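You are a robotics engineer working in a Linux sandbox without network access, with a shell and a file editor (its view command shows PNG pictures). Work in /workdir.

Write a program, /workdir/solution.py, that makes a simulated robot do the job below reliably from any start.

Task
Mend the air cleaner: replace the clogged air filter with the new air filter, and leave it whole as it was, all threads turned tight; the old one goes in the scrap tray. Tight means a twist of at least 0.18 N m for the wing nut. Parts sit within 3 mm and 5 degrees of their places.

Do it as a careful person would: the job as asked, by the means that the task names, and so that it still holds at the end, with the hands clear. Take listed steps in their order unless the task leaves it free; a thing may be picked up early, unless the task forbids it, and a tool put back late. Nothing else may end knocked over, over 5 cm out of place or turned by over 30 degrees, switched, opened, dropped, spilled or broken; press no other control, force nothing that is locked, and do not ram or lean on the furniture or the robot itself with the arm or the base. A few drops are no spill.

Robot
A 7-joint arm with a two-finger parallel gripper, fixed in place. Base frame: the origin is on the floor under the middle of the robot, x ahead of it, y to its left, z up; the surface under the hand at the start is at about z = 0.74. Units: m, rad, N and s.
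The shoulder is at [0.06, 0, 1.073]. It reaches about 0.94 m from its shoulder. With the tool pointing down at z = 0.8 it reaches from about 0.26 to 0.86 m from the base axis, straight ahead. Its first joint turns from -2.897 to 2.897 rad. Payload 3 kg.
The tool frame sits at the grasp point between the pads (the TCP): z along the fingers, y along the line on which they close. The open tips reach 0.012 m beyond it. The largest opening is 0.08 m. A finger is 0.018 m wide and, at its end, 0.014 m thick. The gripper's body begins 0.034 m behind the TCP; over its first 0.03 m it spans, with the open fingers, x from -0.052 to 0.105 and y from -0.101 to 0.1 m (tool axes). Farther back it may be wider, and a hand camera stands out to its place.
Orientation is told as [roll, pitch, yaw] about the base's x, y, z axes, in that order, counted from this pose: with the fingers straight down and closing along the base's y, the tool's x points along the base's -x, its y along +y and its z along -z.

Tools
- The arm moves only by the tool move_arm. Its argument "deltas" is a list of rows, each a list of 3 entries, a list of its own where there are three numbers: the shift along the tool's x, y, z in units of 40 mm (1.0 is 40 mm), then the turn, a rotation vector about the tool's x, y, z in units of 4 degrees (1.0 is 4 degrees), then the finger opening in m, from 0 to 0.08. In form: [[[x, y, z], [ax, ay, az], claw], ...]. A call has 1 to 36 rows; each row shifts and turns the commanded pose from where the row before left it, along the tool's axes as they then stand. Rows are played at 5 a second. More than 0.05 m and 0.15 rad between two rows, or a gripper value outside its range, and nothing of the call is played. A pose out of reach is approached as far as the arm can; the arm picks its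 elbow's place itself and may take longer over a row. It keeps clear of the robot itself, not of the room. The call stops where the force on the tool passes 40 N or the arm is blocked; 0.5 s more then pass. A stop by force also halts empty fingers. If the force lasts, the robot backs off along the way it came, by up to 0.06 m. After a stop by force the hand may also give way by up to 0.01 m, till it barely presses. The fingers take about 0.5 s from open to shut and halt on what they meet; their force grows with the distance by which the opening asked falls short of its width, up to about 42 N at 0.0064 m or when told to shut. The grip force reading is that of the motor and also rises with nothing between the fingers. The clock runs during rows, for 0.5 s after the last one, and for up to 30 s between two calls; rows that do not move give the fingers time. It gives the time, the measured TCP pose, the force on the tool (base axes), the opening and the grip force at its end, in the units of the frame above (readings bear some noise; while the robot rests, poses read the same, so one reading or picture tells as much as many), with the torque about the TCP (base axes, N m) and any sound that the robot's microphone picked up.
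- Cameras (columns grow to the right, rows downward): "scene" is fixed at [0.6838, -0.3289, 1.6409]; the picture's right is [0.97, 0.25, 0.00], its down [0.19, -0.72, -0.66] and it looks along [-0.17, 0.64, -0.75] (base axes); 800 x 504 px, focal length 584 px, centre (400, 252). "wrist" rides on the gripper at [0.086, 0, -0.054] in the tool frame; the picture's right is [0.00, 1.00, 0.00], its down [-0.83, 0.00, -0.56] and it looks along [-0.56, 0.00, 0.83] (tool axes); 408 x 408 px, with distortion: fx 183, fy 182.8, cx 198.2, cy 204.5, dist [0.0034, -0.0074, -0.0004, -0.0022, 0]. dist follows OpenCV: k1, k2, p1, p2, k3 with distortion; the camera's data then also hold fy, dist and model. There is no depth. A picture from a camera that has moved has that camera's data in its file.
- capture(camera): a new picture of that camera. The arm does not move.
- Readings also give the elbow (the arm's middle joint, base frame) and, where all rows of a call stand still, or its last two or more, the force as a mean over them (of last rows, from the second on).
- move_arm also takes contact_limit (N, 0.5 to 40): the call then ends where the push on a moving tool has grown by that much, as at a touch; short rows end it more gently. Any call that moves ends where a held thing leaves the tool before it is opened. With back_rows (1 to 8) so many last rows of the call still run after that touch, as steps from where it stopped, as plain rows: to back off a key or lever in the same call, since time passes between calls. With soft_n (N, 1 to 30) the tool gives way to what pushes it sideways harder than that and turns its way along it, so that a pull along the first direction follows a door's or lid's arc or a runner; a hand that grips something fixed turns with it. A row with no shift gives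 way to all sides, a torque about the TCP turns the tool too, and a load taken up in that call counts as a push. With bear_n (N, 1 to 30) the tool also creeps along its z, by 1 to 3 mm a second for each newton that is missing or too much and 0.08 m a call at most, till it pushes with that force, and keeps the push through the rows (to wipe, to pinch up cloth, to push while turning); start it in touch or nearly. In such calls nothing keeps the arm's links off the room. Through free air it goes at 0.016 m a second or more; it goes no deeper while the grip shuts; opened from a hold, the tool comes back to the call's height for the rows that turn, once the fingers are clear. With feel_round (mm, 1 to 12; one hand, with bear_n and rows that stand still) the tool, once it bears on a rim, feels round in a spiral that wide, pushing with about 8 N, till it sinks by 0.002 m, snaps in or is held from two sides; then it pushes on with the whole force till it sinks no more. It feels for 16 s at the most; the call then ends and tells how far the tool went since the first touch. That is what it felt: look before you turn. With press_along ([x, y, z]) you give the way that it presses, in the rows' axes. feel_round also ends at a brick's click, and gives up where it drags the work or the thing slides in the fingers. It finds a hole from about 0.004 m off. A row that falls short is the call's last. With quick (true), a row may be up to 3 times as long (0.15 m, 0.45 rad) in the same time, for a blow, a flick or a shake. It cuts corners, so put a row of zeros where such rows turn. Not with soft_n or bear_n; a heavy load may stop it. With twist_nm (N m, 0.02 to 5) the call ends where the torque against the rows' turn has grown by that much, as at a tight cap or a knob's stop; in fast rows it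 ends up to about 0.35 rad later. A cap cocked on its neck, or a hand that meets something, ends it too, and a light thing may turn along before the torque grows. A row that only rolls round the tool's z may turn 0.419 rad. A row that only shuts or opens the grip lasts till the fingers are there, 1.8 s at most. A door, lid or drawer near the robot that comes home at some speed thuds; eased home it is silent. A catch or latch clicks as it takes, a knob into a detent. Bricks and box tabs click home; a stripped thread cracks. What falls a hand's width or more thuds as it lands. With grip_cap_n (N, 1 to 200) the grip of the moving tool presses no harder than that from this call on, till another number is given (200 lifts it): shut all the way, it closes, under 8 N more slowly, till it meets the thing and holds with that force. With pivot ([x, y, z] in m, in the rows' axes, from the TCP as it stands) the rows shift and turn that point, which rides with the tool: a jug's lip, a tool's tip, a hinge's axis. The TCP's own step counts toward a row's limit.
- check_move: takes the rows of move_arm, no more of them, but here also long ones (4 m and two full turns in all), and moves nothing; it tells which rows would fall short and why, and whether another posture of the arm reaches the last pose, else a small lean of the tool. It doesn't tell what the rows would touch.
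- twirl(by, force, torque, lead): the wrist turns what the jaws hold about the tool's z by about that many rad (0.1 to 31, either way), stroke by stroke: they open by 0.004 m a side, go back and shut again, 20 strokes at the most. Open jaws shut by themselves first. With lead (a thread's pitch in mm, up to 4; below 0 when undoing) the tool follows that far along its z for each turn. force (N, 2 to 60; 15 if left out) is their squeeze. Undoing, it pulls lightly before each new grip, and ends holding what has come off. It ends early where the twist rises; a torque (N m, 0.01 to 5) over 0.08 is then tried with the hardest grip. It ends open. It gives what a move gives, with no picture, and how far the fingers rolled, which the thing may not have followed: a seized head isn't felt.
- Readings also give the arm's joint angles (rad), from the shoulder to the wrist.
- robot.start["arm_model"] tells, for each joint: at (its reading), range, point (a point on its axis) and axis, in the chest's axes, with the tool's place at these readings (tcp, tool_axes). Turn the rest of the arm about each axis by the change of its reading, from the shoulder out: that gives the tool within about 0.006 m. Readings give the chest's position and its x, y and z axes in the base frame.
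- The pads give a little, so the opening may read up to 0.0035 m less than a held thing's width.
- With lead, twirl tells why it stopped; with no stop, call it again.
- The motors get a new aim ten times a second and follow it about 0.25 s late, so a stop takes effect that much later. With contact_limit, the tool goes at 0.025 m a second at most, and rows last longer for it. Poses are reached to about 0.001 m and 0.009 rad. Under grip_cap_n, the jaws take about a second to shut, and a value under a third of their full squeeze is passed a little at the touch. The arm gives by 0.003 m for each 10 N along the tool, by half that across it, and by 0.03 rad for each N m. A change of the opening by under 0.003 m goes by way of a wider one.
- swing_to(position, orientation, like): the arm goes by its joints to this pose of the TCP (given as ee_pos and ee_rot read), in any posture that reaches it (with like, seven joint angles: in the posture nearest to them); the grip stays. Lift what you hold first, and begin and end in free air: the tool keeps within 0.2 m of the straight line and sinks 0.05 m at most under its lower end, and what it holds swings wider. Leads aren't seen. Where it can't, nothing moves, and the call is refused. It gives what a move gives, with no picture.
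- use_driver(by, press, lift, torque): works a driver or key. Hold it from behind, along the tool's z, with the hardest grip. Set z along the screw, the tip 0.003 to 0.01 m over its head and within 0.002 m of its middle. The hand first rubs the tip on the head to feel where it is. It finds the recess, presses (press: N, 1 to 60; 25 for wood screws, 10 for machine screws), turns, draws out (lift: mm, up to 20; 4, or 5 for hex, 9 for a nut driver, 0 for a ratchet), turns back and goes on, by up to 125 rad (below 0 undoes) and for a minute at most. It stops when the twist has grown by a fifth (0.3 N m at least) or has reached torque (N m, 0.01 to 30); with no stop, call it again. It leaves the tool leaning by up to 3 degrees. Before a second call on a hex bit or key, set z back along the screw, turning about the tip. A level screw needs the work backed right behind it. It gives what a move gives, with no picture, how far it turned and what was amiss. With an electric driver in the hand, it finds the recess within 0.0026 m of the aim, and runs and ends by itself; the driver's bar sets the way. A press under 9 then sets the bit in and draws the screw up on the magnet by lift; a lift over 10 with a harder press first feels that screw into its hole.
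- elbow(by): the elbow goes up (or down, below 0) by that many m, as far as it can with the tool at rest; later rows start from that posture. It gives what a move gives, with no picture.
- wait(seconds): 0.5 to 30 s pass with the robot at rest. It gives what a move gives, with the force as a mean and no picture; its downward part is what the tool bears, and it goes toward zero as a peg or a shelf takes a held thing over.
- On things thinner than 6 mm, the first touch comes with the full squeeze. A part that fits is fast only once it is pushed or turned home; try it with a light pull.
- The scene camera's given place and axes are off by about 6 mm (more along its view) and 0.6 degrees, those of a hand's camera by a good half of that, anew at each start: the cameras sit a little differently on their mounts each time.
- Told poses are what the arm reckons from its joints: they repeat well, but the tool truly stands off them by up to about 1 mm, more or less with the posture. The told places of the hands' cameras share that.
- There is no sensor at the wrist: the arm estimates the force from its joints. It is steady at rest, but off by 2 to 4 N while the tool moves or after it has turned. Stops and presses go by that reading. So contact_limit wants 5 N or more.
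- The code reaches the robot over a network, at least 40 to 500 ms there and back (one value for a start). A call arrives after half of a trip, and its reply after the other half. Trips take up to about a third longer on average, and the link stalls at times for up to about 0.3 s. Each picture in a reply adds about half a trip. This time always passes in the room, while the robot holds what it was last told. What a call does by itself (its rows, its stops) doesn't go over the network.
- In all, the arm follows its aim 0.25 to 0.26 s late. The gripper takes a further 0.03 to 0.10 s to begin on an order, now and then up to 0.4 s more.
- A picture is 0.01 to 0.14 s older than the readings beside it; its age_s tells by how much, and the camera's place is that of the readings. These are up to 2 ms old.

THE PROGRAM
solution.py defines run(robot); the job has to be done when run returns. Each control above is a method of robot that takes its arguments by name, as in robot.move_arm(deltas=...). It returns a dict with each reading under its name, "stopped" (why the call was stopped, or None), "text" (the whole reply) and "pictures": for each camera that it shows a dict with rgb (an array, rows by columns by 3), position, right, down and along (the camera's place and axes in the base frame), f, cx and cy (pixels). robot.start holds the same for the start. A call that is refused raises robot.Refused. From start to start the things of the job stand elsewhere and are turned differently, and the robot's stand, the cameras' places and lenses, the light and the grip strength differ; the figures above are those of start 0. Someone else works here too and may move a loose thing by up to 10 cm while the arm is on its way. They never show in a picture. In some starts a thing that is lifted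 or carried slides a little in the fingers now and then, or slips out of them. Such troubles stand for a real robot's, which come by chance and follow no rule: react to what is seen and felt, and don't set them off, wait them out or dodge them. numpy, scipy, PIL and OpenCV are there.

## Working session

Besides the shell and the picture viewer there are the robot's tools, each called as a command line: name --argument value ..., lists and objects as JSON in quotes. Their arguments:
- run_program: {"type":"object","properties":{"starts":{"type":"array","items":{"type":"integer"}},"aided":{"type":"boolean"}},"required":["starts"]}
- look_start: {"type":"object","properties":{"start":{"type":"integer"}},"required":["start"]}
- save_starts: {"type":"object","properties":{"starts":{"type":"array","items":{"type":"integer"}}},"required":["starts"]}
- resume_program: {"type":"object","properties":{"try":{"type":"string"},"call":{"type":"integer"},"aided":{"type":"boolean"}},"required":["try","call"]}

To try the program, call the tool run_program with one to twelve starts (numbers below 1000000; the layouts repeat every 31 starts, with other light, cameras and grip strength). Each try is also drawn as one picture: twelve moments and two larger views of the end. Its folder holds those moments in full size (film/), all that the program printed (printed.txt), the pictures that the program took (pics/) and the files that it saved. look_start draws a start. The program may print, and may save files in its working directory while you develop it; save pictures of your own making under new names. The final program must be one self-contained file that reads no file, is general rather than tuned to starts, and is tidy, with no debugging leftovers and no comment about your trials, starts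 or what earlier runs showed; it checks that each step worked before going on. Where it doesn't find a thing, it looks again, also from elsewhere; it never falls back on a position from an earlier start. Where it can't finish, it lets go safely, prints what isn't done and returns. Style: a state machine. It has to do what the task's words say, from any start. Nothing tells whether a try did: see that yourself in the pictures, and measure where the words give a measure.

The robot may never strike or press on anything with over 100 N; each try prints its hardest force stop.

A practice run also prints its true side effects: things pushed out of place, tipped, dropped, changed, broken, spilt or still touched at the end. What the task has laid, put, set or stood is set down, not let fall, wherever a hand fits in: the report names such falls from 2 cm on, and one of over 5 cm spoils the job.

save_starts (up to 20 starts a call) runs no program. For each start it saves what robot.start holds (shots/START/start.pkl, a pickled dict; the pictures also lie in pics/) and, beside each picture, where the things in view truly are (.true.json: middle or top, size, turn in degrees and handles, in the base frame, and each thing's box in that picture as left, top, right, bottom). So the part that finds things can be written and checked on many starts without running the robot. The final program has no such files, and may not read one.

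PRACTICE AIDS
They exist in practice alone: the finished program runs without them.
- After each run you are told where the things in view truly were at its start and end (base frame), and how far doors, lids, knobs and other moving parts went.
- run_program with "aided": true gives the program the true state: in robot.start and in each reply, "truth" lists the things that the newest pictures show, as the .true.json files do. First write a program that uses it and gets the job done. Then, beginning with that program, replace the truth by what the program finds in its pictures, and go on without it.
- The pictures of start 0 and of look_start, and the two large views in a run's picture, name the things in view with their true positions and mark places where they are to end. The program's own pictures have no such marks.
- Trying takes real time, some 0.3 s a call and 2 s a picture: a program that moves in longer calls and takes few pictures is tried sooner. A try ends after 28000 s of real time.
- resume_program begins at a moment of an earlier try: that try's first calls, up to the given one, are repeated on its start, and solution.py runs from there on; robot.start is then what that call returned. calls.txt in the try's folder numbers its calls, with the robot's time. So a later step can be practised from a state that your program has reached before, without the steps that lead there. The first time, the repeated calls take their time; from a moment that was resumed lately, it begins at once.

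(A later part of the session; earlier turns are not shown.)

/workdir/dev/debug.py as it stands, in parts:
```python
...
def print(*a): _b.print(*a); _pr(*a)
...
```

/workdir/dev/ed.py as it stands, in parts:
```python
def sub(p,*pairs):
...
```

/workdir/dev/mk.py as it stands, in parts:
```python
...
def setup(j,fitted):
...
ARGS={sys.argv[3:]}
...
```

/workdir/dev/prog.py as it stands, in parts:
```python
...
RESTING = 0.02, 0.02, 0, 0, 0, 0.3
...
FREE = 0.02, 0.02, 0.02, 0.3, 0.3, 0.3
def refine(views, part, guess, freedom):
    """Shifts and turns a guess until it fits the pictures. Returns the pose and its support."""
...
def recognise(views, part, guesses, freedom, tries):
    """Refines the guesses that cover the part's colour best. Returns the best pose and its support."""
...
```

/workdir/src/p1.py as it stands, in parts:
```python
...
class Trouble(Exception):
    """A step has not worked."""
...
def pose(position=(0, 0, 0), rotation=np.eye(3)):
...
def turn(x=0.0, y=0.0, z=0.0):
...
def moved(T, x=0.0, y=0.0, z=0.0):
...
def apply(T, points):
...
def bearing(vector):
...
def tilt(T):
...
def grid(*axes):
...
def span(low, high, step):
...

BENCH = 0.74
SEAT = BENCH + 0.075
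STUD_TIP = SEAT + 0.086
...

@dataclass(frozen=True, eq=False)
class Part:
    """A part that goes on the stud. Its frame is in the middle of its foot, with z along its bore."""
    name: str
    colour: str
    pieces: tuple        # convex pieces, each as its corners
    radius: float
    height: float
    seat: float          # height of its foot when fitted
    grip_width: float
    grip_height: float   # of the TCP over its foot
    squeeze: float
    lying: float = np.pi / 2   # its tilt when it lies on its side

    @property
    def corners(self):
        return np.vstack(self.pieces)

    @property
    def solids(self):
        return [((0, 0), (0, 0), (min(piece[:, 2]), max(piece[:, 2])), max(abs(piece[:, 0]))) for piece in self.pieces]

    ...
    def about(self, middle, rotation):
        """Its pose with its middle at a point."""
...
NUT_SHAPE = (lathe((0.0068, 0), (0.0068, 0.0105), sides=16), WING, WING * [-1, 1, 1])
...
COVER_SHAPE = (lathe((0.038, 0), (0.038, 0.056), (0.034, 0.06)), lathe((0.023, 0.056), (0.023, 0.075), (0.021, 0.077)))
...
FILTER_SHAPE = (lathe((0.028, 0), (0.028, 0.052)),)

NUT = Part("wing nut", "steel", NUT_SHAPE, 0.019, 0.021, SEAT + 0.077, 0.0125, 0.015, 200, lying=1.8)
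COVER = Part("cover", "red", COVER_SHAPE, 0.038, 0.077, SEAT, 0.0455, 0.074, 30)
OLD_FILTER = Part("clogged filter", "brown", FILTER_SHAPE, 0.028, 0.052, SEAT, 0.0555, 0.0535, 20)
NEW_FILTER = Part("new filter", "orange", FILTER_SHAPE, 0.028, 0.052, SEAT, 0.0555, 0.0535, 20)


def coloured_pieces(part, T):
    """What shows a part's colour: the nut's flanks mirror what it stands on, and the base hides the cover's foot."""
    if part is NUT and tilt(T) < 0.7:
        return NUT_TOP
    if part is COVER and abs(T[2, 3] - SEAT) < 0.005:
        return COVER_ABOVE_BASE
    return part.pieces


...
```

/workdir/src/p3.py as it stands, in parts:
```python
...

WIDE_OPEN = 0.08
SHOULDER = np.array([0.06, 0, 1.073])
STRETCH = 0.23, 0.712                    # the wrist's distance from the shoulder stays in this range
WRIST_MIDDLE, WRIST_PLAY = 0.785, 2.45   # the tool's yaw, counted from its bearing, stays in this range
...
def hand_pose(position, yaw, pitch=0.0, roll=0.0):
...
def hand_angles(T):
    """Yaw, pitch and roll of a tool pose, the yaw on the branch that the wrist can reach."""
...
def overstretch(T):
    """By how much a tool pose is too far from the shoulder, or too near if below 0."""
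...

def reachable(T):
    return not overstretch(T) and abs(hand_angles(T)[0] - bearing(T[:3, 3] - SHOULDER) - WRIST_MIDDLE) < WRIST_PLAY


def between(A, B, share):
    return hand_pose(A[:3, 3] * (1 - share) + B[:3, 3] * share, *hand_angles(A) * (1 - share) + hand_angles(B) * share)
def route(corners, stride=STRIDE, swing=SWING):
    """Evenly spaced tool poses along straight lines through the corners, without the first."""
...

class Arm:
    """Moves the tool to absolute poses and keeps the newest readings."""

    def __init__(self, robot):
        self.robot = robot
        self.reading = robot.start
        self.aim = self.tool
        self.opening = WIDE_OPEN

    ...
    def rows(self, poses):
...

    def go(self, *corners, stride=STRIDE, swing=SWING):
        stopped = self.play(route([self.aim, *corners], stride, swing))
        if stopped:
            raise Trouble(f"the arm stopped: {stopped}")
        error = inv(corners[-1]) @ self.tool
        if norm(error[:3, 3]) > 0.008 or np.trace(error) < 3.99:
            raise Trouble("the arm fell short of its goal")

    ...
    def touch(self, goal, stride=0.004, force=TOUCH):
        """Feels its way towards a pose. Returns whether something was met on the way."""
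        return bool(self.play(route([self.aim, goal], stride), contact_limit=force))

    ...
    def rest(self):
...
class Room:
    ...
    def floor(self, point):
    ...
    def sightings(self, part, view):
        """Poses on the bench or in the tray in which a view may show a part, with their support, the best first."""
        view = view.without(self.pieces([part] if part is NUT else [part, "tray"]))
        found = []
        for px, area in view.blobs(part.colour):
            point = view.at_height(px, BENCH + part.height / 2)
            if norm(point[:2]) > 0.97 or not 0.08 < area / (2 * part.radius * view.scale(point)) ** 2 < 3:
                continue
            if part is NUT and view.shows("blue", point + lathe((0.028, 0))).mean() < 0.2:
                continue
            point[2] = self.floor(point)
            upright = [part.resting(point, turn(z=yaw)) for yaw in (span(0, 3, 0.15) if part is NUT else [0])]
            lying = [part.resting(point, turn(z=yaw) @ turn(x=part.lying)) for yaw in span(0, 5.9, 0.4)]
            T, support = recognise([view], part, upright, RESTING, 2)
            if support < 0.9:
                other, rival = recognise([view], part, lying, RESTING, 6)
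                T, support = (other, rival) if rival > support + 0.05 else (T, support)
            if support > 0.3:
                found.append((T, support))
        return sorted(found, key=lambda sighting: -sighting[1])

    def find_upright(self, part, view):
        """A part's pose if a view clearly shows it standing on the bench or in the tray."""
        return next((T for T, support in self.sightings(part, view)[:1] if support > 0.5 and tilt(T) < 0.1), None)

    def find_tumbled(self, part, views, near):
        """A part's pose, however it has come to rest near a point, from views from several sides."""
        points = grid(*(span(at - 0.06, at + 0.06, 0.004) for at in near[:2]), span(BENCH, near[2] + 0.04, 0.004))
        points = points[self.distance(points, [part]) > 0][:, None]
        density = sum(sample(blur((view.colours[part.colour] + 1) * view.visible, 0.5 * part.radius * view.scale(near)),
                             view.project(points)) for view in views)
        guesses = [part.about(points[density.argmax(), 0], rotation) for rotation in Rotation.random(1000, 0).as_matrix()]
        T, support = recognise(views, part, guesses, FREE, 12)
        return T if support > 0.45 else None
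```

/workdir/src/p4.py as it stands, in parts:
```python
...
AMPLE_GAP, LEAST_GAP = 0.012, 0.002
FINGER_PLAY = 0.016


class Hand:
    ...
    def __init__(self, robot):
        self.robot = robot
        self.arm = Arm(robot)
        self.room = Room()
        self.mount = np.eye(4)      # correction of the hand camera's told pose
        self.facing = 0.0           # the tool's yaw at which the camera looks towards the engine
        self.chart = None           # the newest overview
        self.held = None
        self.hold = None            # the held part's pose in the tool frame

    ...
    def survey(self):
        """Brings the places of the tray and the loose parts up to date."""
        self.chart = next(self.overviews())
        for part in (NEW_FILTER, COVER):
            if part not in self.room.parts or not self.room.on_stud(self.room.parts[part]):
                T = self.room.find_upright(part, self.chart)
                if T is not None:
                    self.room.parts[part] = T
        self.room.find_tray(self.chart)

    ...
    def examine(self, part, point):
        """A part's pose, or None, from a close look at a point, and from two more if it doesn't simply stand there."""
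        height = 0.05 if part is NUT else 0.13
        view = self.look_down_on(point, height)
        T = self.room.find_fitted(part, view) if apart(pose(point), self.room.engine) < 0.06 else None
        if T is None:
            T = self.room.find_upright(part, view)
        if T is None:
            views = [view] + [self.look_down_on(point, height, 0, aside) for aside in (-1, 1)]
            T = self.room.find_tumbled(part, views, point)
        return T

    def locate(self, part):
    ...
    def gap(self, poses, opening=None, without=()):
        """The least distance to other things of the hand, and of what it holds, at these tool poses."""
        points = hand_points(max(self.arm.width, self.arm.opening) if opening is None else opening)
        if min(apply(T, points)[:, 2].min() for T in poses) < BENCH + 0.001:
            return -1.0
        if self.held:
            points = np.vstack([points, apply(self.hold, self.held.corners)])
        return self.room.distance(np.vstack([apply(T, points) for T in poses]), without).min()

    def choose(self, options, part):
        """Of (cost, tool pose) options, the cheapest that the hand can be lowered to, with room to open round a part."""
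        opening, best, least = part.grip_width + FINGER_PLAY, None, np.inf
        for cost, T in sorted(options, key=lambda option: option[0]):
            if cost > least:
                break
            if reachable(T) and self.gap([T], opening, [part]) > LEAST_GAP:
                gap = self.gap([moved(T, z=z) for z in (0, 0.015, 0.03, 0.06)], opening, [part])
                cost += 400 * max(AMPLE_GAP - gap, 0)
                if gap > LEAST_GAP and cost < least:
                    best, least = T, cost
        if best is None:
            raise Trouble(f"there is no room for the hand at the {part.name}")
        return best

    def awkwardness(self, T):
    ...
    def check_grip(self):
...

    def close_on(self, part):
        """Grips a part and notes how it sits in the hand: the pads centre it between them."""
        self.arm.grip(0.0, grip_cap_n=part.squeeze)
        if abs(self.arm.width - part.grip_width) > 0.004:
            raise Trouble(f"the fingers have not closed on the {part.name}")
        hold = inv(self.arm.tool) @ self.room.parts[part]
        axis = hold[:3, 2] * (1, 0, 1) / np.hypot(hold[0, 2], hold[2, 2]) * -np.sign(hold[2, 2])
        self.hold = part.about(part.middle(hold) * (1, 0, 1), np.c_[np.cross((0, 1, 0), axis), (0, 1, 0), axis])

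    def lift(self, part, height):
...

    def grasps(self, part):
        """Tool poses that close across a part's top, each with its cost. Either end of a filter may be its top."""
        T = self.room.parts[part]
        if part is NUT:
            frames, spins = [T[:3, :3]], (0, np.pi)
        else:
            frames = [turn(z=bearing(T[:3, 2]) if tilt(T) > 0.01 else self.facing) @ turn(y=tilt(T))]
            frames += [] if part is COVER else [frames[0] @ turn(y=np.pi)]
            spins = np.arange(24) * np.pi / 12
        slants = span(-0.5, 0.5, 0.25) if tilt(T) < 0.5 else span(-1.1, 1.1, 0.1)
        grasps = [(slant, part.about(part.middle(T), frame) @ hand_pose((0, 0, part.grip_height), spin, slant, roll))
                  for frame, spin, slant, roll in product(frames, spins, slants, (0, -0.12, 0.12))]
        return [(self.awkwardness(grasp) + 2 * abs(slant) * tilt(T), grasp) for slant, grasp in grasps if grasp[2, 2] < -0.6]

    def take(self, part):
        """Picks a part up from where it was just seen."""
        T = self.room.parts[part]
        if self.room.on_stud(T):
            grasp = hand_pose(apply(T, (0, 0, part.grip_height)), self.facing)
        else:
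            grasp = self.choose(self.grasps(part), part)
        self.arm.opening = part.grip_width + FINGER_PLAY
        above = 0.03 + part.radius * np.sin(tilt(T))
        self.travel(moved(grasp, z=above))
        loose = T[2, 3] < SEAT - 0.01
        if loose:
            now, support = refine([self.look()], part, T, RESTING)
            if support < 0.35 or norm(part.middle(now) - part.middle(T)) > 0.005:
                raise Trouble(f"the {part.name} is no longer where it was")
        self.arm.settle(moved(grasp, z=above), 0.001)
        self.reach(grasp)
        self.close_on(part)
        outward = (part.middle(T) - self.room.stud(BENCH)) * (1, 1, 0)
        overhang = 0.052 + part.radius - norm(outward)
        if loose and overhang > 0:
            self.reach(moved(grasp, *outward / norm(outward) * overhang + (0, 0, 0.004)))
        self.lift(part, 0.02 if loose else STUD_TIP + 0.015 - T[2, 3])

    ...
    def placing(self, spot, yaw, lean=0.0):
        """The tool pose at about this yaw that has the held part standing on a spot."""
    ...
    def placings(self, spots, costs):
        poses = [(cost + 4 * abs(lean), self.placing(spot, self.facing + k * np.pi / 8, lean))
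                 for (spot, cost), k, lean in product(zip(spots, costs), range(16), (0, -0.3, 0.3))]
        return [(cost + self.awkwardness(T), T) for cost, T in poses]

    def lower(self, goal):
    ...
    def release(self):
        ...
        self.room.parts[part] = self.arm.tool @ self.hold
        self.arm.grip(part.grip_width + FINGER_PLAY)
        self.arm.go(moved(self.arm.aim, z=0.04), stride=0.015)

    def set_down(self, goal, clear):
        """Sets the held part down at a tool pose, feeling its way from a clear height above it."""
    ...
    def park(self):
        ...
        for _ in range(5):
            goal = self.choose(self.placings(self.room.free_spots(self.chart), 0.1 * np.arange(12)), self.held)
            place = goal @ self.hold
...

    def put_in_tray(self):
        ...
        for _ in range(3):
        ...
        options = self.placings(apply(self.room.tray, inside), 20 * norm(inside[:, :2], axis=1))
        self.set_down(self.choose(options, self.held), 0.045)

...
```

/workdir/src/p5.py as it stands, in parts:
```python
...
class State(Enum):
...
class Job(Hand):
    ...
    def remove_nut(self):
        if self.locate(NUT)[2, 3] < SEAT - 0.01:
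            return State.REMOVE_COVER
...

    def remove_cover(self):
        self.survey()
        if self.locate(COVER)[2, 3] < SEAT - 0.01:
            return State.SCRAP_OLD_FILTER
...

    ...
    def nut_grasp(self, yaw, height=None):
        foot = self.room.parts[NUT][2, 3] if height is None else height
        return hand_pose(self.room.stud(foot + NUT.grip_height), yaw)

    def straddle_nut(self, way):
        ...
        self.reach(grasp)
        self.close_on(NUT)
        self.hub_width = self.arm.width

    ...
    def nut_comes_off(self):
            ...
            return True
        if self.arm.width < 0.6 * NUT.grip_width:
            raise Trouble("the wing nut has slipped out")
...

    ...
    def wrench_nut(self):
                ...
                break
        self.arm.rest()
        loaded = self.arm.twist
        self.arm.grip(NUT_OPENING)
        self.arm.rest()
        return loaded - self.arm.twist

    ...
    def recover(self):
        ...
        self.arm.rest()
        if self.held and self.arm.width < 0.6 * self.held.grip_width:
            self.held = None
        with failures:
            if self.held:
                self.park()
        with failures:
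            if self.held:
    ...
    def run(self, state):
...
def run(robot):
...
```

View /workdir/dev/a.png

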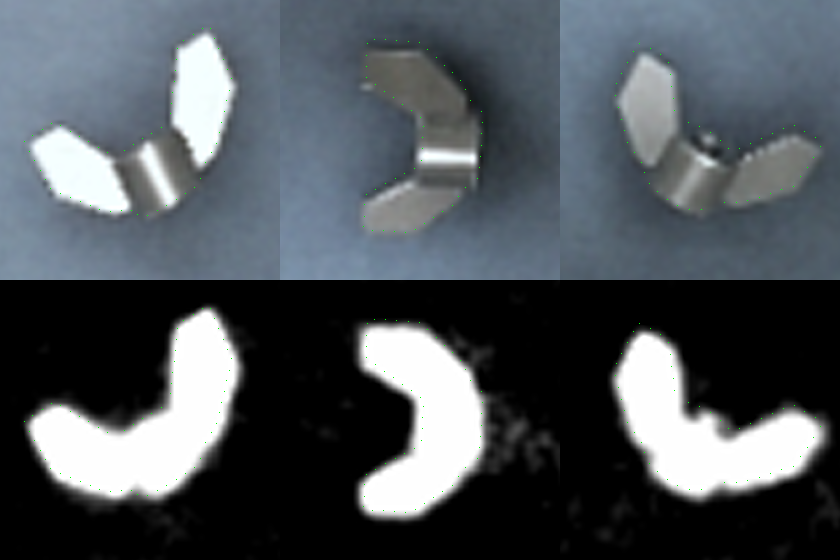

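```bash
cd /workdir/dev && export OMP_NUM_THREADS=1 && python - <<'E'
from ed import sub
sub('p1.py',('''@dataclass(frozen=True, eq=False)
class Part:''','''@dataclass(frozen=True)
class Grip:
    """A way to hold a part, with the fingers closing across its bore."""
    width: float
    height: float        # of the TCP over the part's foot
    squeeze: float
    spins: tuple = tuple(np.arange(24) * np.pi / 12)   # of the hand about the bore

    @property
    def opening(self):
        return min(self.width + FINGER_PLAY, WIDE_OPEN)


@dataclass(frozen=True, eq=False)
class Part:'''),
('''    grip_width: float
    grip_height: float   # of the TCP over its foot
    squeeze: float
    lying: float = np.pi / 2   # its tilt when it lies on its side
''','''    grips: tuple         # the usual one first, then those for a part that has fallen over
    reversible: bool = False

    @property
    def grip(self):
        return self.grips[0]
'''),
('''BENCH = 0.74
''','''WIDE_OPEN, FINGER_PLAY = 0.08, 0.016
BENCH = 0.74
'''))
s=open('/workdir/src/p1.py').read()
a=s.index('NUT = Part('); b=s.index('\n\ndef coloured')
s=s[:a]+'''NUT = Part("wing nut", "steel", NUT_SHAPE, 0.019, 0.021, SEAT + 0.077,
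           (Grip(0.0125, 0.015, 200, (0, np.pi)), Grip(0.0375, 0.016, 20, (-np.pi / 2, np.pi / 2))))
COVER = Part("cover", "red", COVER_SHAPE, 0.038, 0.077, SEAT, (Grip(0.0455, 0.074, 30), Grip(0.074, 0.004, 30)))
OLD_FILTER = Part("clogged filter", "brown", FILTER_SHAPE, 0.028, 0.052, SEAT, (Grip(0.0555, 0.0535, 20),), True)
NEW_FILTER = Part("new filter", "orange", FILTER_SHAPE, 0.028, 0.052, SEAT, OLD_FILTER.grips, True)
'''+s[b:]
open('/workdir/src/p1.py','w').write(s)
sub('p3.py',('WIDE_OPEN = 0.08\n',''),('turn(x=part.lying)','turn(x=np.pi / 2)'),
('''class Arm:''','''def off_floor(T, floor):
    """A tool pose, raised as far as the fingertips need to clear a floor."""
    tips = apply(T, grid([-0.01, 0.01], [-0.03, 0.03], [0.012]))
    return moved(T, z=max(floor + 0.0012 - tips[:, 2].min(), 0))


class Arm:'''),
('''    def go(self''','''    def can_reach(self, T):
        """Whether a pose is in reach; about one that leans far the robot is asked."""
        if overstretch(T) or abs(hand_angles(T)[0] - bearing(T[:3, 3] - SHOULDER) - WRIST_MIDDLE) > WRIST_PLAY:
            return False
        return T[2, 2] < -0.9 or "short" not in self.robot.check_move(deltas=self.rows(route([self.aim, T], 1, 1)))["text"]

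    def go(self'''),
('''def reachable(T):
    return not overstretch(T) and abs(hand_angles(T)[0] - bearing(T[:3, 3] - SHOULDER) - WRIST_MIDDLE) < WRIST_PLAY


''',''),
('''    def find_upright(self, part, view):
        """A part's pose if a view clearly shows it standing on the bench or in the tray."""
        return next((T for T, support in self.sightings(part, view)[:1] if support > 0.5 and tilt(T) < 0.1), None)
''','''    def find_resting(self, part, view, least):
        """A part's pose if a view shows it on the bench or in the tray with at least that support."""
        return next((T for T, support in self.sightings(part, view) if support > least), None)
'''),
('''        T, support = recognise(views, part, guesses, FREE, 12)
''','''        T, support = recognise(views, part, guesses, FREE, 12)
        for guess, _ in self.sightings(part, views[0])[:1]:
            resting, rival = refine(views, part, guess, RESTING)
            T, support = (resting, rival) if rival > support - 0.04 else (T, support)
'''))
sub('p4.py',('FINGER_PLAY = 0.016\n',''),
('''        self.hold = None ''','''        self.grip = None
        self.hold = None '''),
('self.room.find_upright(part, self.chart)','self.room.find_resting(part, self.chart, 0.5)'),
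('self.room.find_upright(part, view)','self.room.find_resting(part, view, 0.88)'),
("doesn't simply stand there","leaves doubt"),
('''    def choose(self, options, part):
        """Of (cost, tool pose) options, the cheapest that the hand can be lowered to, with room to open round a part."""
        opening, best, least = part.grip_width + FINGER_PLAY, None, np.inf
        for cost, T in sorted(options, key=lambda option: option[0]):
            if cost > least:
                break
            if reachable(T) and self.gap([T], opening, [part]) > LEAST_GAP:
                gap = self.gap([moved(T, z=z) for z in (0, 0.015, 0.03, 0.06)], opening, [part])
                cost += 400 * max(AMPLE_GAP - gap, 0)
                if gap > LEAST_GAP and cost < least:
                    best, least = T, cost
''','''    def choose(self, options, part):
        """Of (cost, tool pose, grip) options, the cheapest that the open hand can be lowered to with room to spare."""
        best, least = None, np.inf
        for cost, T, grip in sorted(options, key=lambda option: option[0]):
            if cost > least:
                break
            if self.gap([T], grip.opening, [part]) > LEAST_GAP:
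                gap = self.gap([moved(T, z=z) for z in (0, 0.015, 0.03, 0.06)], grip.opening, [part])
                cost += 400 * max(AMPLE_GAP - gap, 0)
                if gap > LEAST_GAP and cost < least and self.arm.can_reach(T):
                    best, least = (T, grip), cost
'''),
('''        if self.held and self.arm.width < 0.6 * self.held.grip_width:
            raise Trouble(f"the {self.held.name} has slipped out")
''','''        if self.held and self.arm.width < 0.6 * self.grip.width:
            part, self.held = self.held, None
            raise Trouble(f"the {part.name} has slipped out")
'''),
('''    def close_on(self, part):
        """Grips a part and notes how it sits in the hand: the pads centre it between them."""
        self.arm.grip(0.0, grip_cap_n=part.squeeze)
        if abs(self.arm.width - part.grip_width) > 0.004:
            raise Trouble(f"the fingers have not closed on the {part.name}")
        hold = inv(self.arm.tool) @ self.room.parts[part]
        axis = hold[:3, 2] * (1, 0, 1) / np.hypot(hold[0, 2], hold[2, 2]) * -np.sign(hold[2, 2])
        self.hold = part.about(part.middle(hold) * (1, 0, 1), np.c_[np.cross((0, 1, 0), axis), (0, 1, 0), axis])
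''','''    def close_on(self, part, grip):
        """Grips a part and notes how it sits in the hand: the pads centre it between them."""
        self.arm.grip(0.0, grip_cap_n=grip.squeeze)
        if abs(self.arm.width - grip.width) > 0.006:
            raise Trouble(f"the fingers have not closed on the {part.name}")
        hold = inv(self.arm.tool) @ self.room.parts[part]
        middle, axis = part.middle(hold) * (1, 0, 1), hold[:3, 2] * (1, 0, 1) / np.hypot(hold[0, 2], hold[2, 2])
        if part.reversible and axis @ middle > 0:
            axis = -axis
        self.grip, self.hold = grip, part.about(middle, np.c_[np.cross((0, 1, 0), axis), (0, 1, 0), axis])
'''),
('''            grasp = hand_pose(apply(T, (0, 0, part.grip_height)), self.facing)
        else:
            grasp = self.choose(self.grasps(part), part)
        self.arm.opening = part.grip_width + FINGER_PLAY
''','''            grasp, grip = hand_pose(apply(T, (0, 0, part.grip.height)), self.facing), part.grip
        else:
            grasp, grip = self.choose(self.grasps(part), part)
        self.arm.opening = grip.opening
'''),('        self.close_on(part)\n','        self.close_on(part, grip)\n'),
('loose = T[2, 3] < SEAT - 0.01','loose = part.middle(T)[2] < SEAT'),
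('STUD_TIP + 0.015 - T[2, 3])','max(STUD_TIP - T[2, 3], 0) + 0.015)'),
('''        poses = [(cost + 4 * abs(lean), self.placing(spot, self.facing + k * np.pi / 8, lean))
                 for (spot, cost), k, lean in product(zip(spots, costs), range(16), (0, -0.3, 0.3))]
        return [(cost + self.awkwardness(T), T) for cost, T in poses]
''','''        """Options to stand the held part on one of the spots, or nearly, or else to lay it there."""
        for (spot, cost), k, lean in product(zip(spots, costs), range(16), (0, -0.3, 0.3, -np.pi / 2, np.pi / 2)):
            T = off_floor(self.placing(spot, self.facing + k * np.pi / 8, lean), spot[2])
            yield cost + 4 * abs(lean) + self.awkwardness(T), T, self.grip
'''),
('self.arm.grip(part.grip_width + FINGER_PLAY)','self.arm.grip(self.grip.opening)'),
('goal = self.choose(self.placings(self.room.free','goal, _ = self.choose(self.placings(self.room.free'),
('self.set_down(self.choose(options, self.held), 0.045)','self.set_down(self.choose(options, self.held)[0], 0.045)'),
('< BENCH + 0.001:','< BENCH + 0.0005:'))
s=open('/workdir/src/p4.py').read()
a=s.index('    def grasps('); b=s.index('    def take(')
s=s[:a]+'''    def grasps(self, part):
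        """Options to grip a loose part. The less the hand is aslant to the bore, the easier the part is to stand up."""
        T = self.room.parts[part]
        middle = part.middle(T)
        if part is not NUT:
            T = part.about(middle, turn(z=bearing(T[:3, 2]) if tilt(T) > 0.01 else self.facing) @ turn(y=tilt(T)))
        if tilt(T) < 0.5:
            frames, grips, slants = [T], [part.grip], span(-0.5, 0.5, 0.25)
        else:
            frames = [T, part.about(middle, T[:3, :3] @ turn(y=np.pi))][:1 + part.reversible]
            grips, slants = part.grips, span(-np.pi, np.pi, 0.1)
        for frame, grip in product(frames, grips):
            for spin, slant, roll in product(grip.spins, slants, (0, -0.12, 0.12)):
                grasp = frame @ hand_pose((0, 0, grip.height), spin, slant, roll)
                if grasp[2, 2] > -0.55:
                    continue
                into_palm = max(-0.031 - apply(inv(grasp) @ frame, part.corners)[:, 2].min(), 0)
                if into_palm < 0.008:
                    grasp = off_floor(grasp @ pose((0, 0, -into_palm)), self.room.floor(middle))
                    yield self.awkwardness(grasp) + 2.5 * abs(slant) * tilt(T) + 2 * grips.index(grip), grasp, grip

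'''+s[b:]
open('/workdir/src/p4.py','w').write(s)
s=open('/workdir/src/p5.py').read()
s=s.replace('self.close_on(NUT)','self.close_on(NUT, NUT.grip)').replace('NUT.grip_height','NUT.grip.height').replace('NUT.grip_width','NUT.grip.width')
open('/workdir/src/p5.py','w').write(s)
sub('p5.py',('''        self.arm.rest()
        if self.held and self.arm.width < 0.6 * self.held.grip_width:
            self.held = None
        with failures:
''','''        with failures:
            self.arm.rest()
            self.check_grip()
'''),
('if self.locate(NUT)[2, 3] < SEAT - 0.01:','if NUT.middle(self.locate(NUT))[2] < SEAT:'),
('if self.locate(COVER)[2, 3] < SEAT - 0.01:','if COVER.middle(self.locate(COVER))[2] < SEAT:'))
E
cat > b_run.py <<'E'
def body(j):
    setup(j,eval(ARGS[0]))
    if len(ARGS)>2: setattr(j,ARGS[2],lambda:State.DONE)
    j.run(State[ARGS[1]])
E
cat > tr.sh <<'E'
#!/bin/sh
# tr.sh RUN from to [name]: compact trace
awk -v a=$2 -v b=$3 '/^   #/{n=substr($1,2)+0} n>=a&&n<=b' /workdir/runs/$1/trace.txt | python3 -c "
import sys,re
for l in sys.stdin:
    l=l.rstrip()
    if ' pic ' in l: l=l.split(' pic ')[0]+' pic '+' '.join(re.findall(r'(?:${4:-wing}):\[.*?\]\S*',l))
    l=re.sub(r' q7 \S+| \[\d+\.\ds\]|; the commanded.*| t\d+','',l).replace('the force on the tool changed by as much as was asked','touch').replace('contact_limit','cl').replace(', ',' ')
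    print(re.sub(' +',' ',l)[:150])"
E
chmod +x tr.sh; python mk.py 012_start10 b_run.py '[NEW_FILTER,COVER]' START_NUT tighten_nut
```

```text
Traceback (most recent call last):
  File "/workdir/dev/mk.py", line 4, in <module>
    L=Log(sys.argv[1])
  File "/workdir/dev/load.py", line 39, in __init__
    s.mount,s.cover=calibrate(V,find_closed_cleaner(V[0])[0])
                                ~~~~~~~~~~~~~~~~~~~^^^^^^
  File "/workdir/dev/prog.py", line 449, in find_closed_cleaner
    best = max(best, refine([view], COVER, pose((*middle[:2], SEAT)), RESTING), key=lambda found: found[1])
                     ~~~~~~^^^^^^^^^^^^^^^^^^^^^^^^^^^^^^^^^^^^^^^^^^^^^^^^^^^
  File "/workdir/dev/prog.py", line 402, in refine
    reach = max(3, 0.14 * part.grip_width * views[0].scale(middle) + 2)
                          ^^^^^^^^^^^^^^^
AttributeError: 'Part' object has no attribute 'grip_width'
```

resume_program --try "013_start10" --call 204 --aided true

```text
start 10: the program ran to its end; ended at 351 s after 13 calls; force stops 0; side effects: none; picture: runs/018_start10/film.png
truly, at the start (base frame, m): new air filter middle [0.581, -0.171, 0.766], turned 140.0 degrees; air cleaner cover middle [0.578, -0.237, 0.853], turned -90.0 degrees; wing nut middle [0.578, -0.237, 0.902], turned -90.0 degrees; scrap top [0.603, -0.497, 0.744], turned -90.0 degrees
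truly, at the end (base frame, m): air cleaner cover middle [0.577, -0.237, 0.854], turned -90.0 degrees; wing nut middle [0.603, -0.066, 0.746], turned 119.0 degrees; clogged air filter middle [0.608, -0.496, 0.77], turned -90.0 degrees; scrap top [0.603, -0.497, 0.744], turned -90.0 degrees; air cleaner leaflet middle [0.816, 0.084, 0.873], turned -104.0 degrees
located <[ 0.6118 -0.0606  0.752 ] yaw 118.5 tilt 102.2> [ 0.6027 -0.0655  0.7498] [[-0.4769  0.1804 -0.8603]
 [ 0.8789  0.1116 -0.4638]
 [ 0.0124 -0.9772 -0.2117]] [{'name': 'wing nut', 'centre': [0.603, -0.066, 0.746], 'size': [0.038, 0.013, 0.021], 'yaw': 119.0, 'tilt': 90, 'foot_top_z': [0.74, 0.753]}]
```

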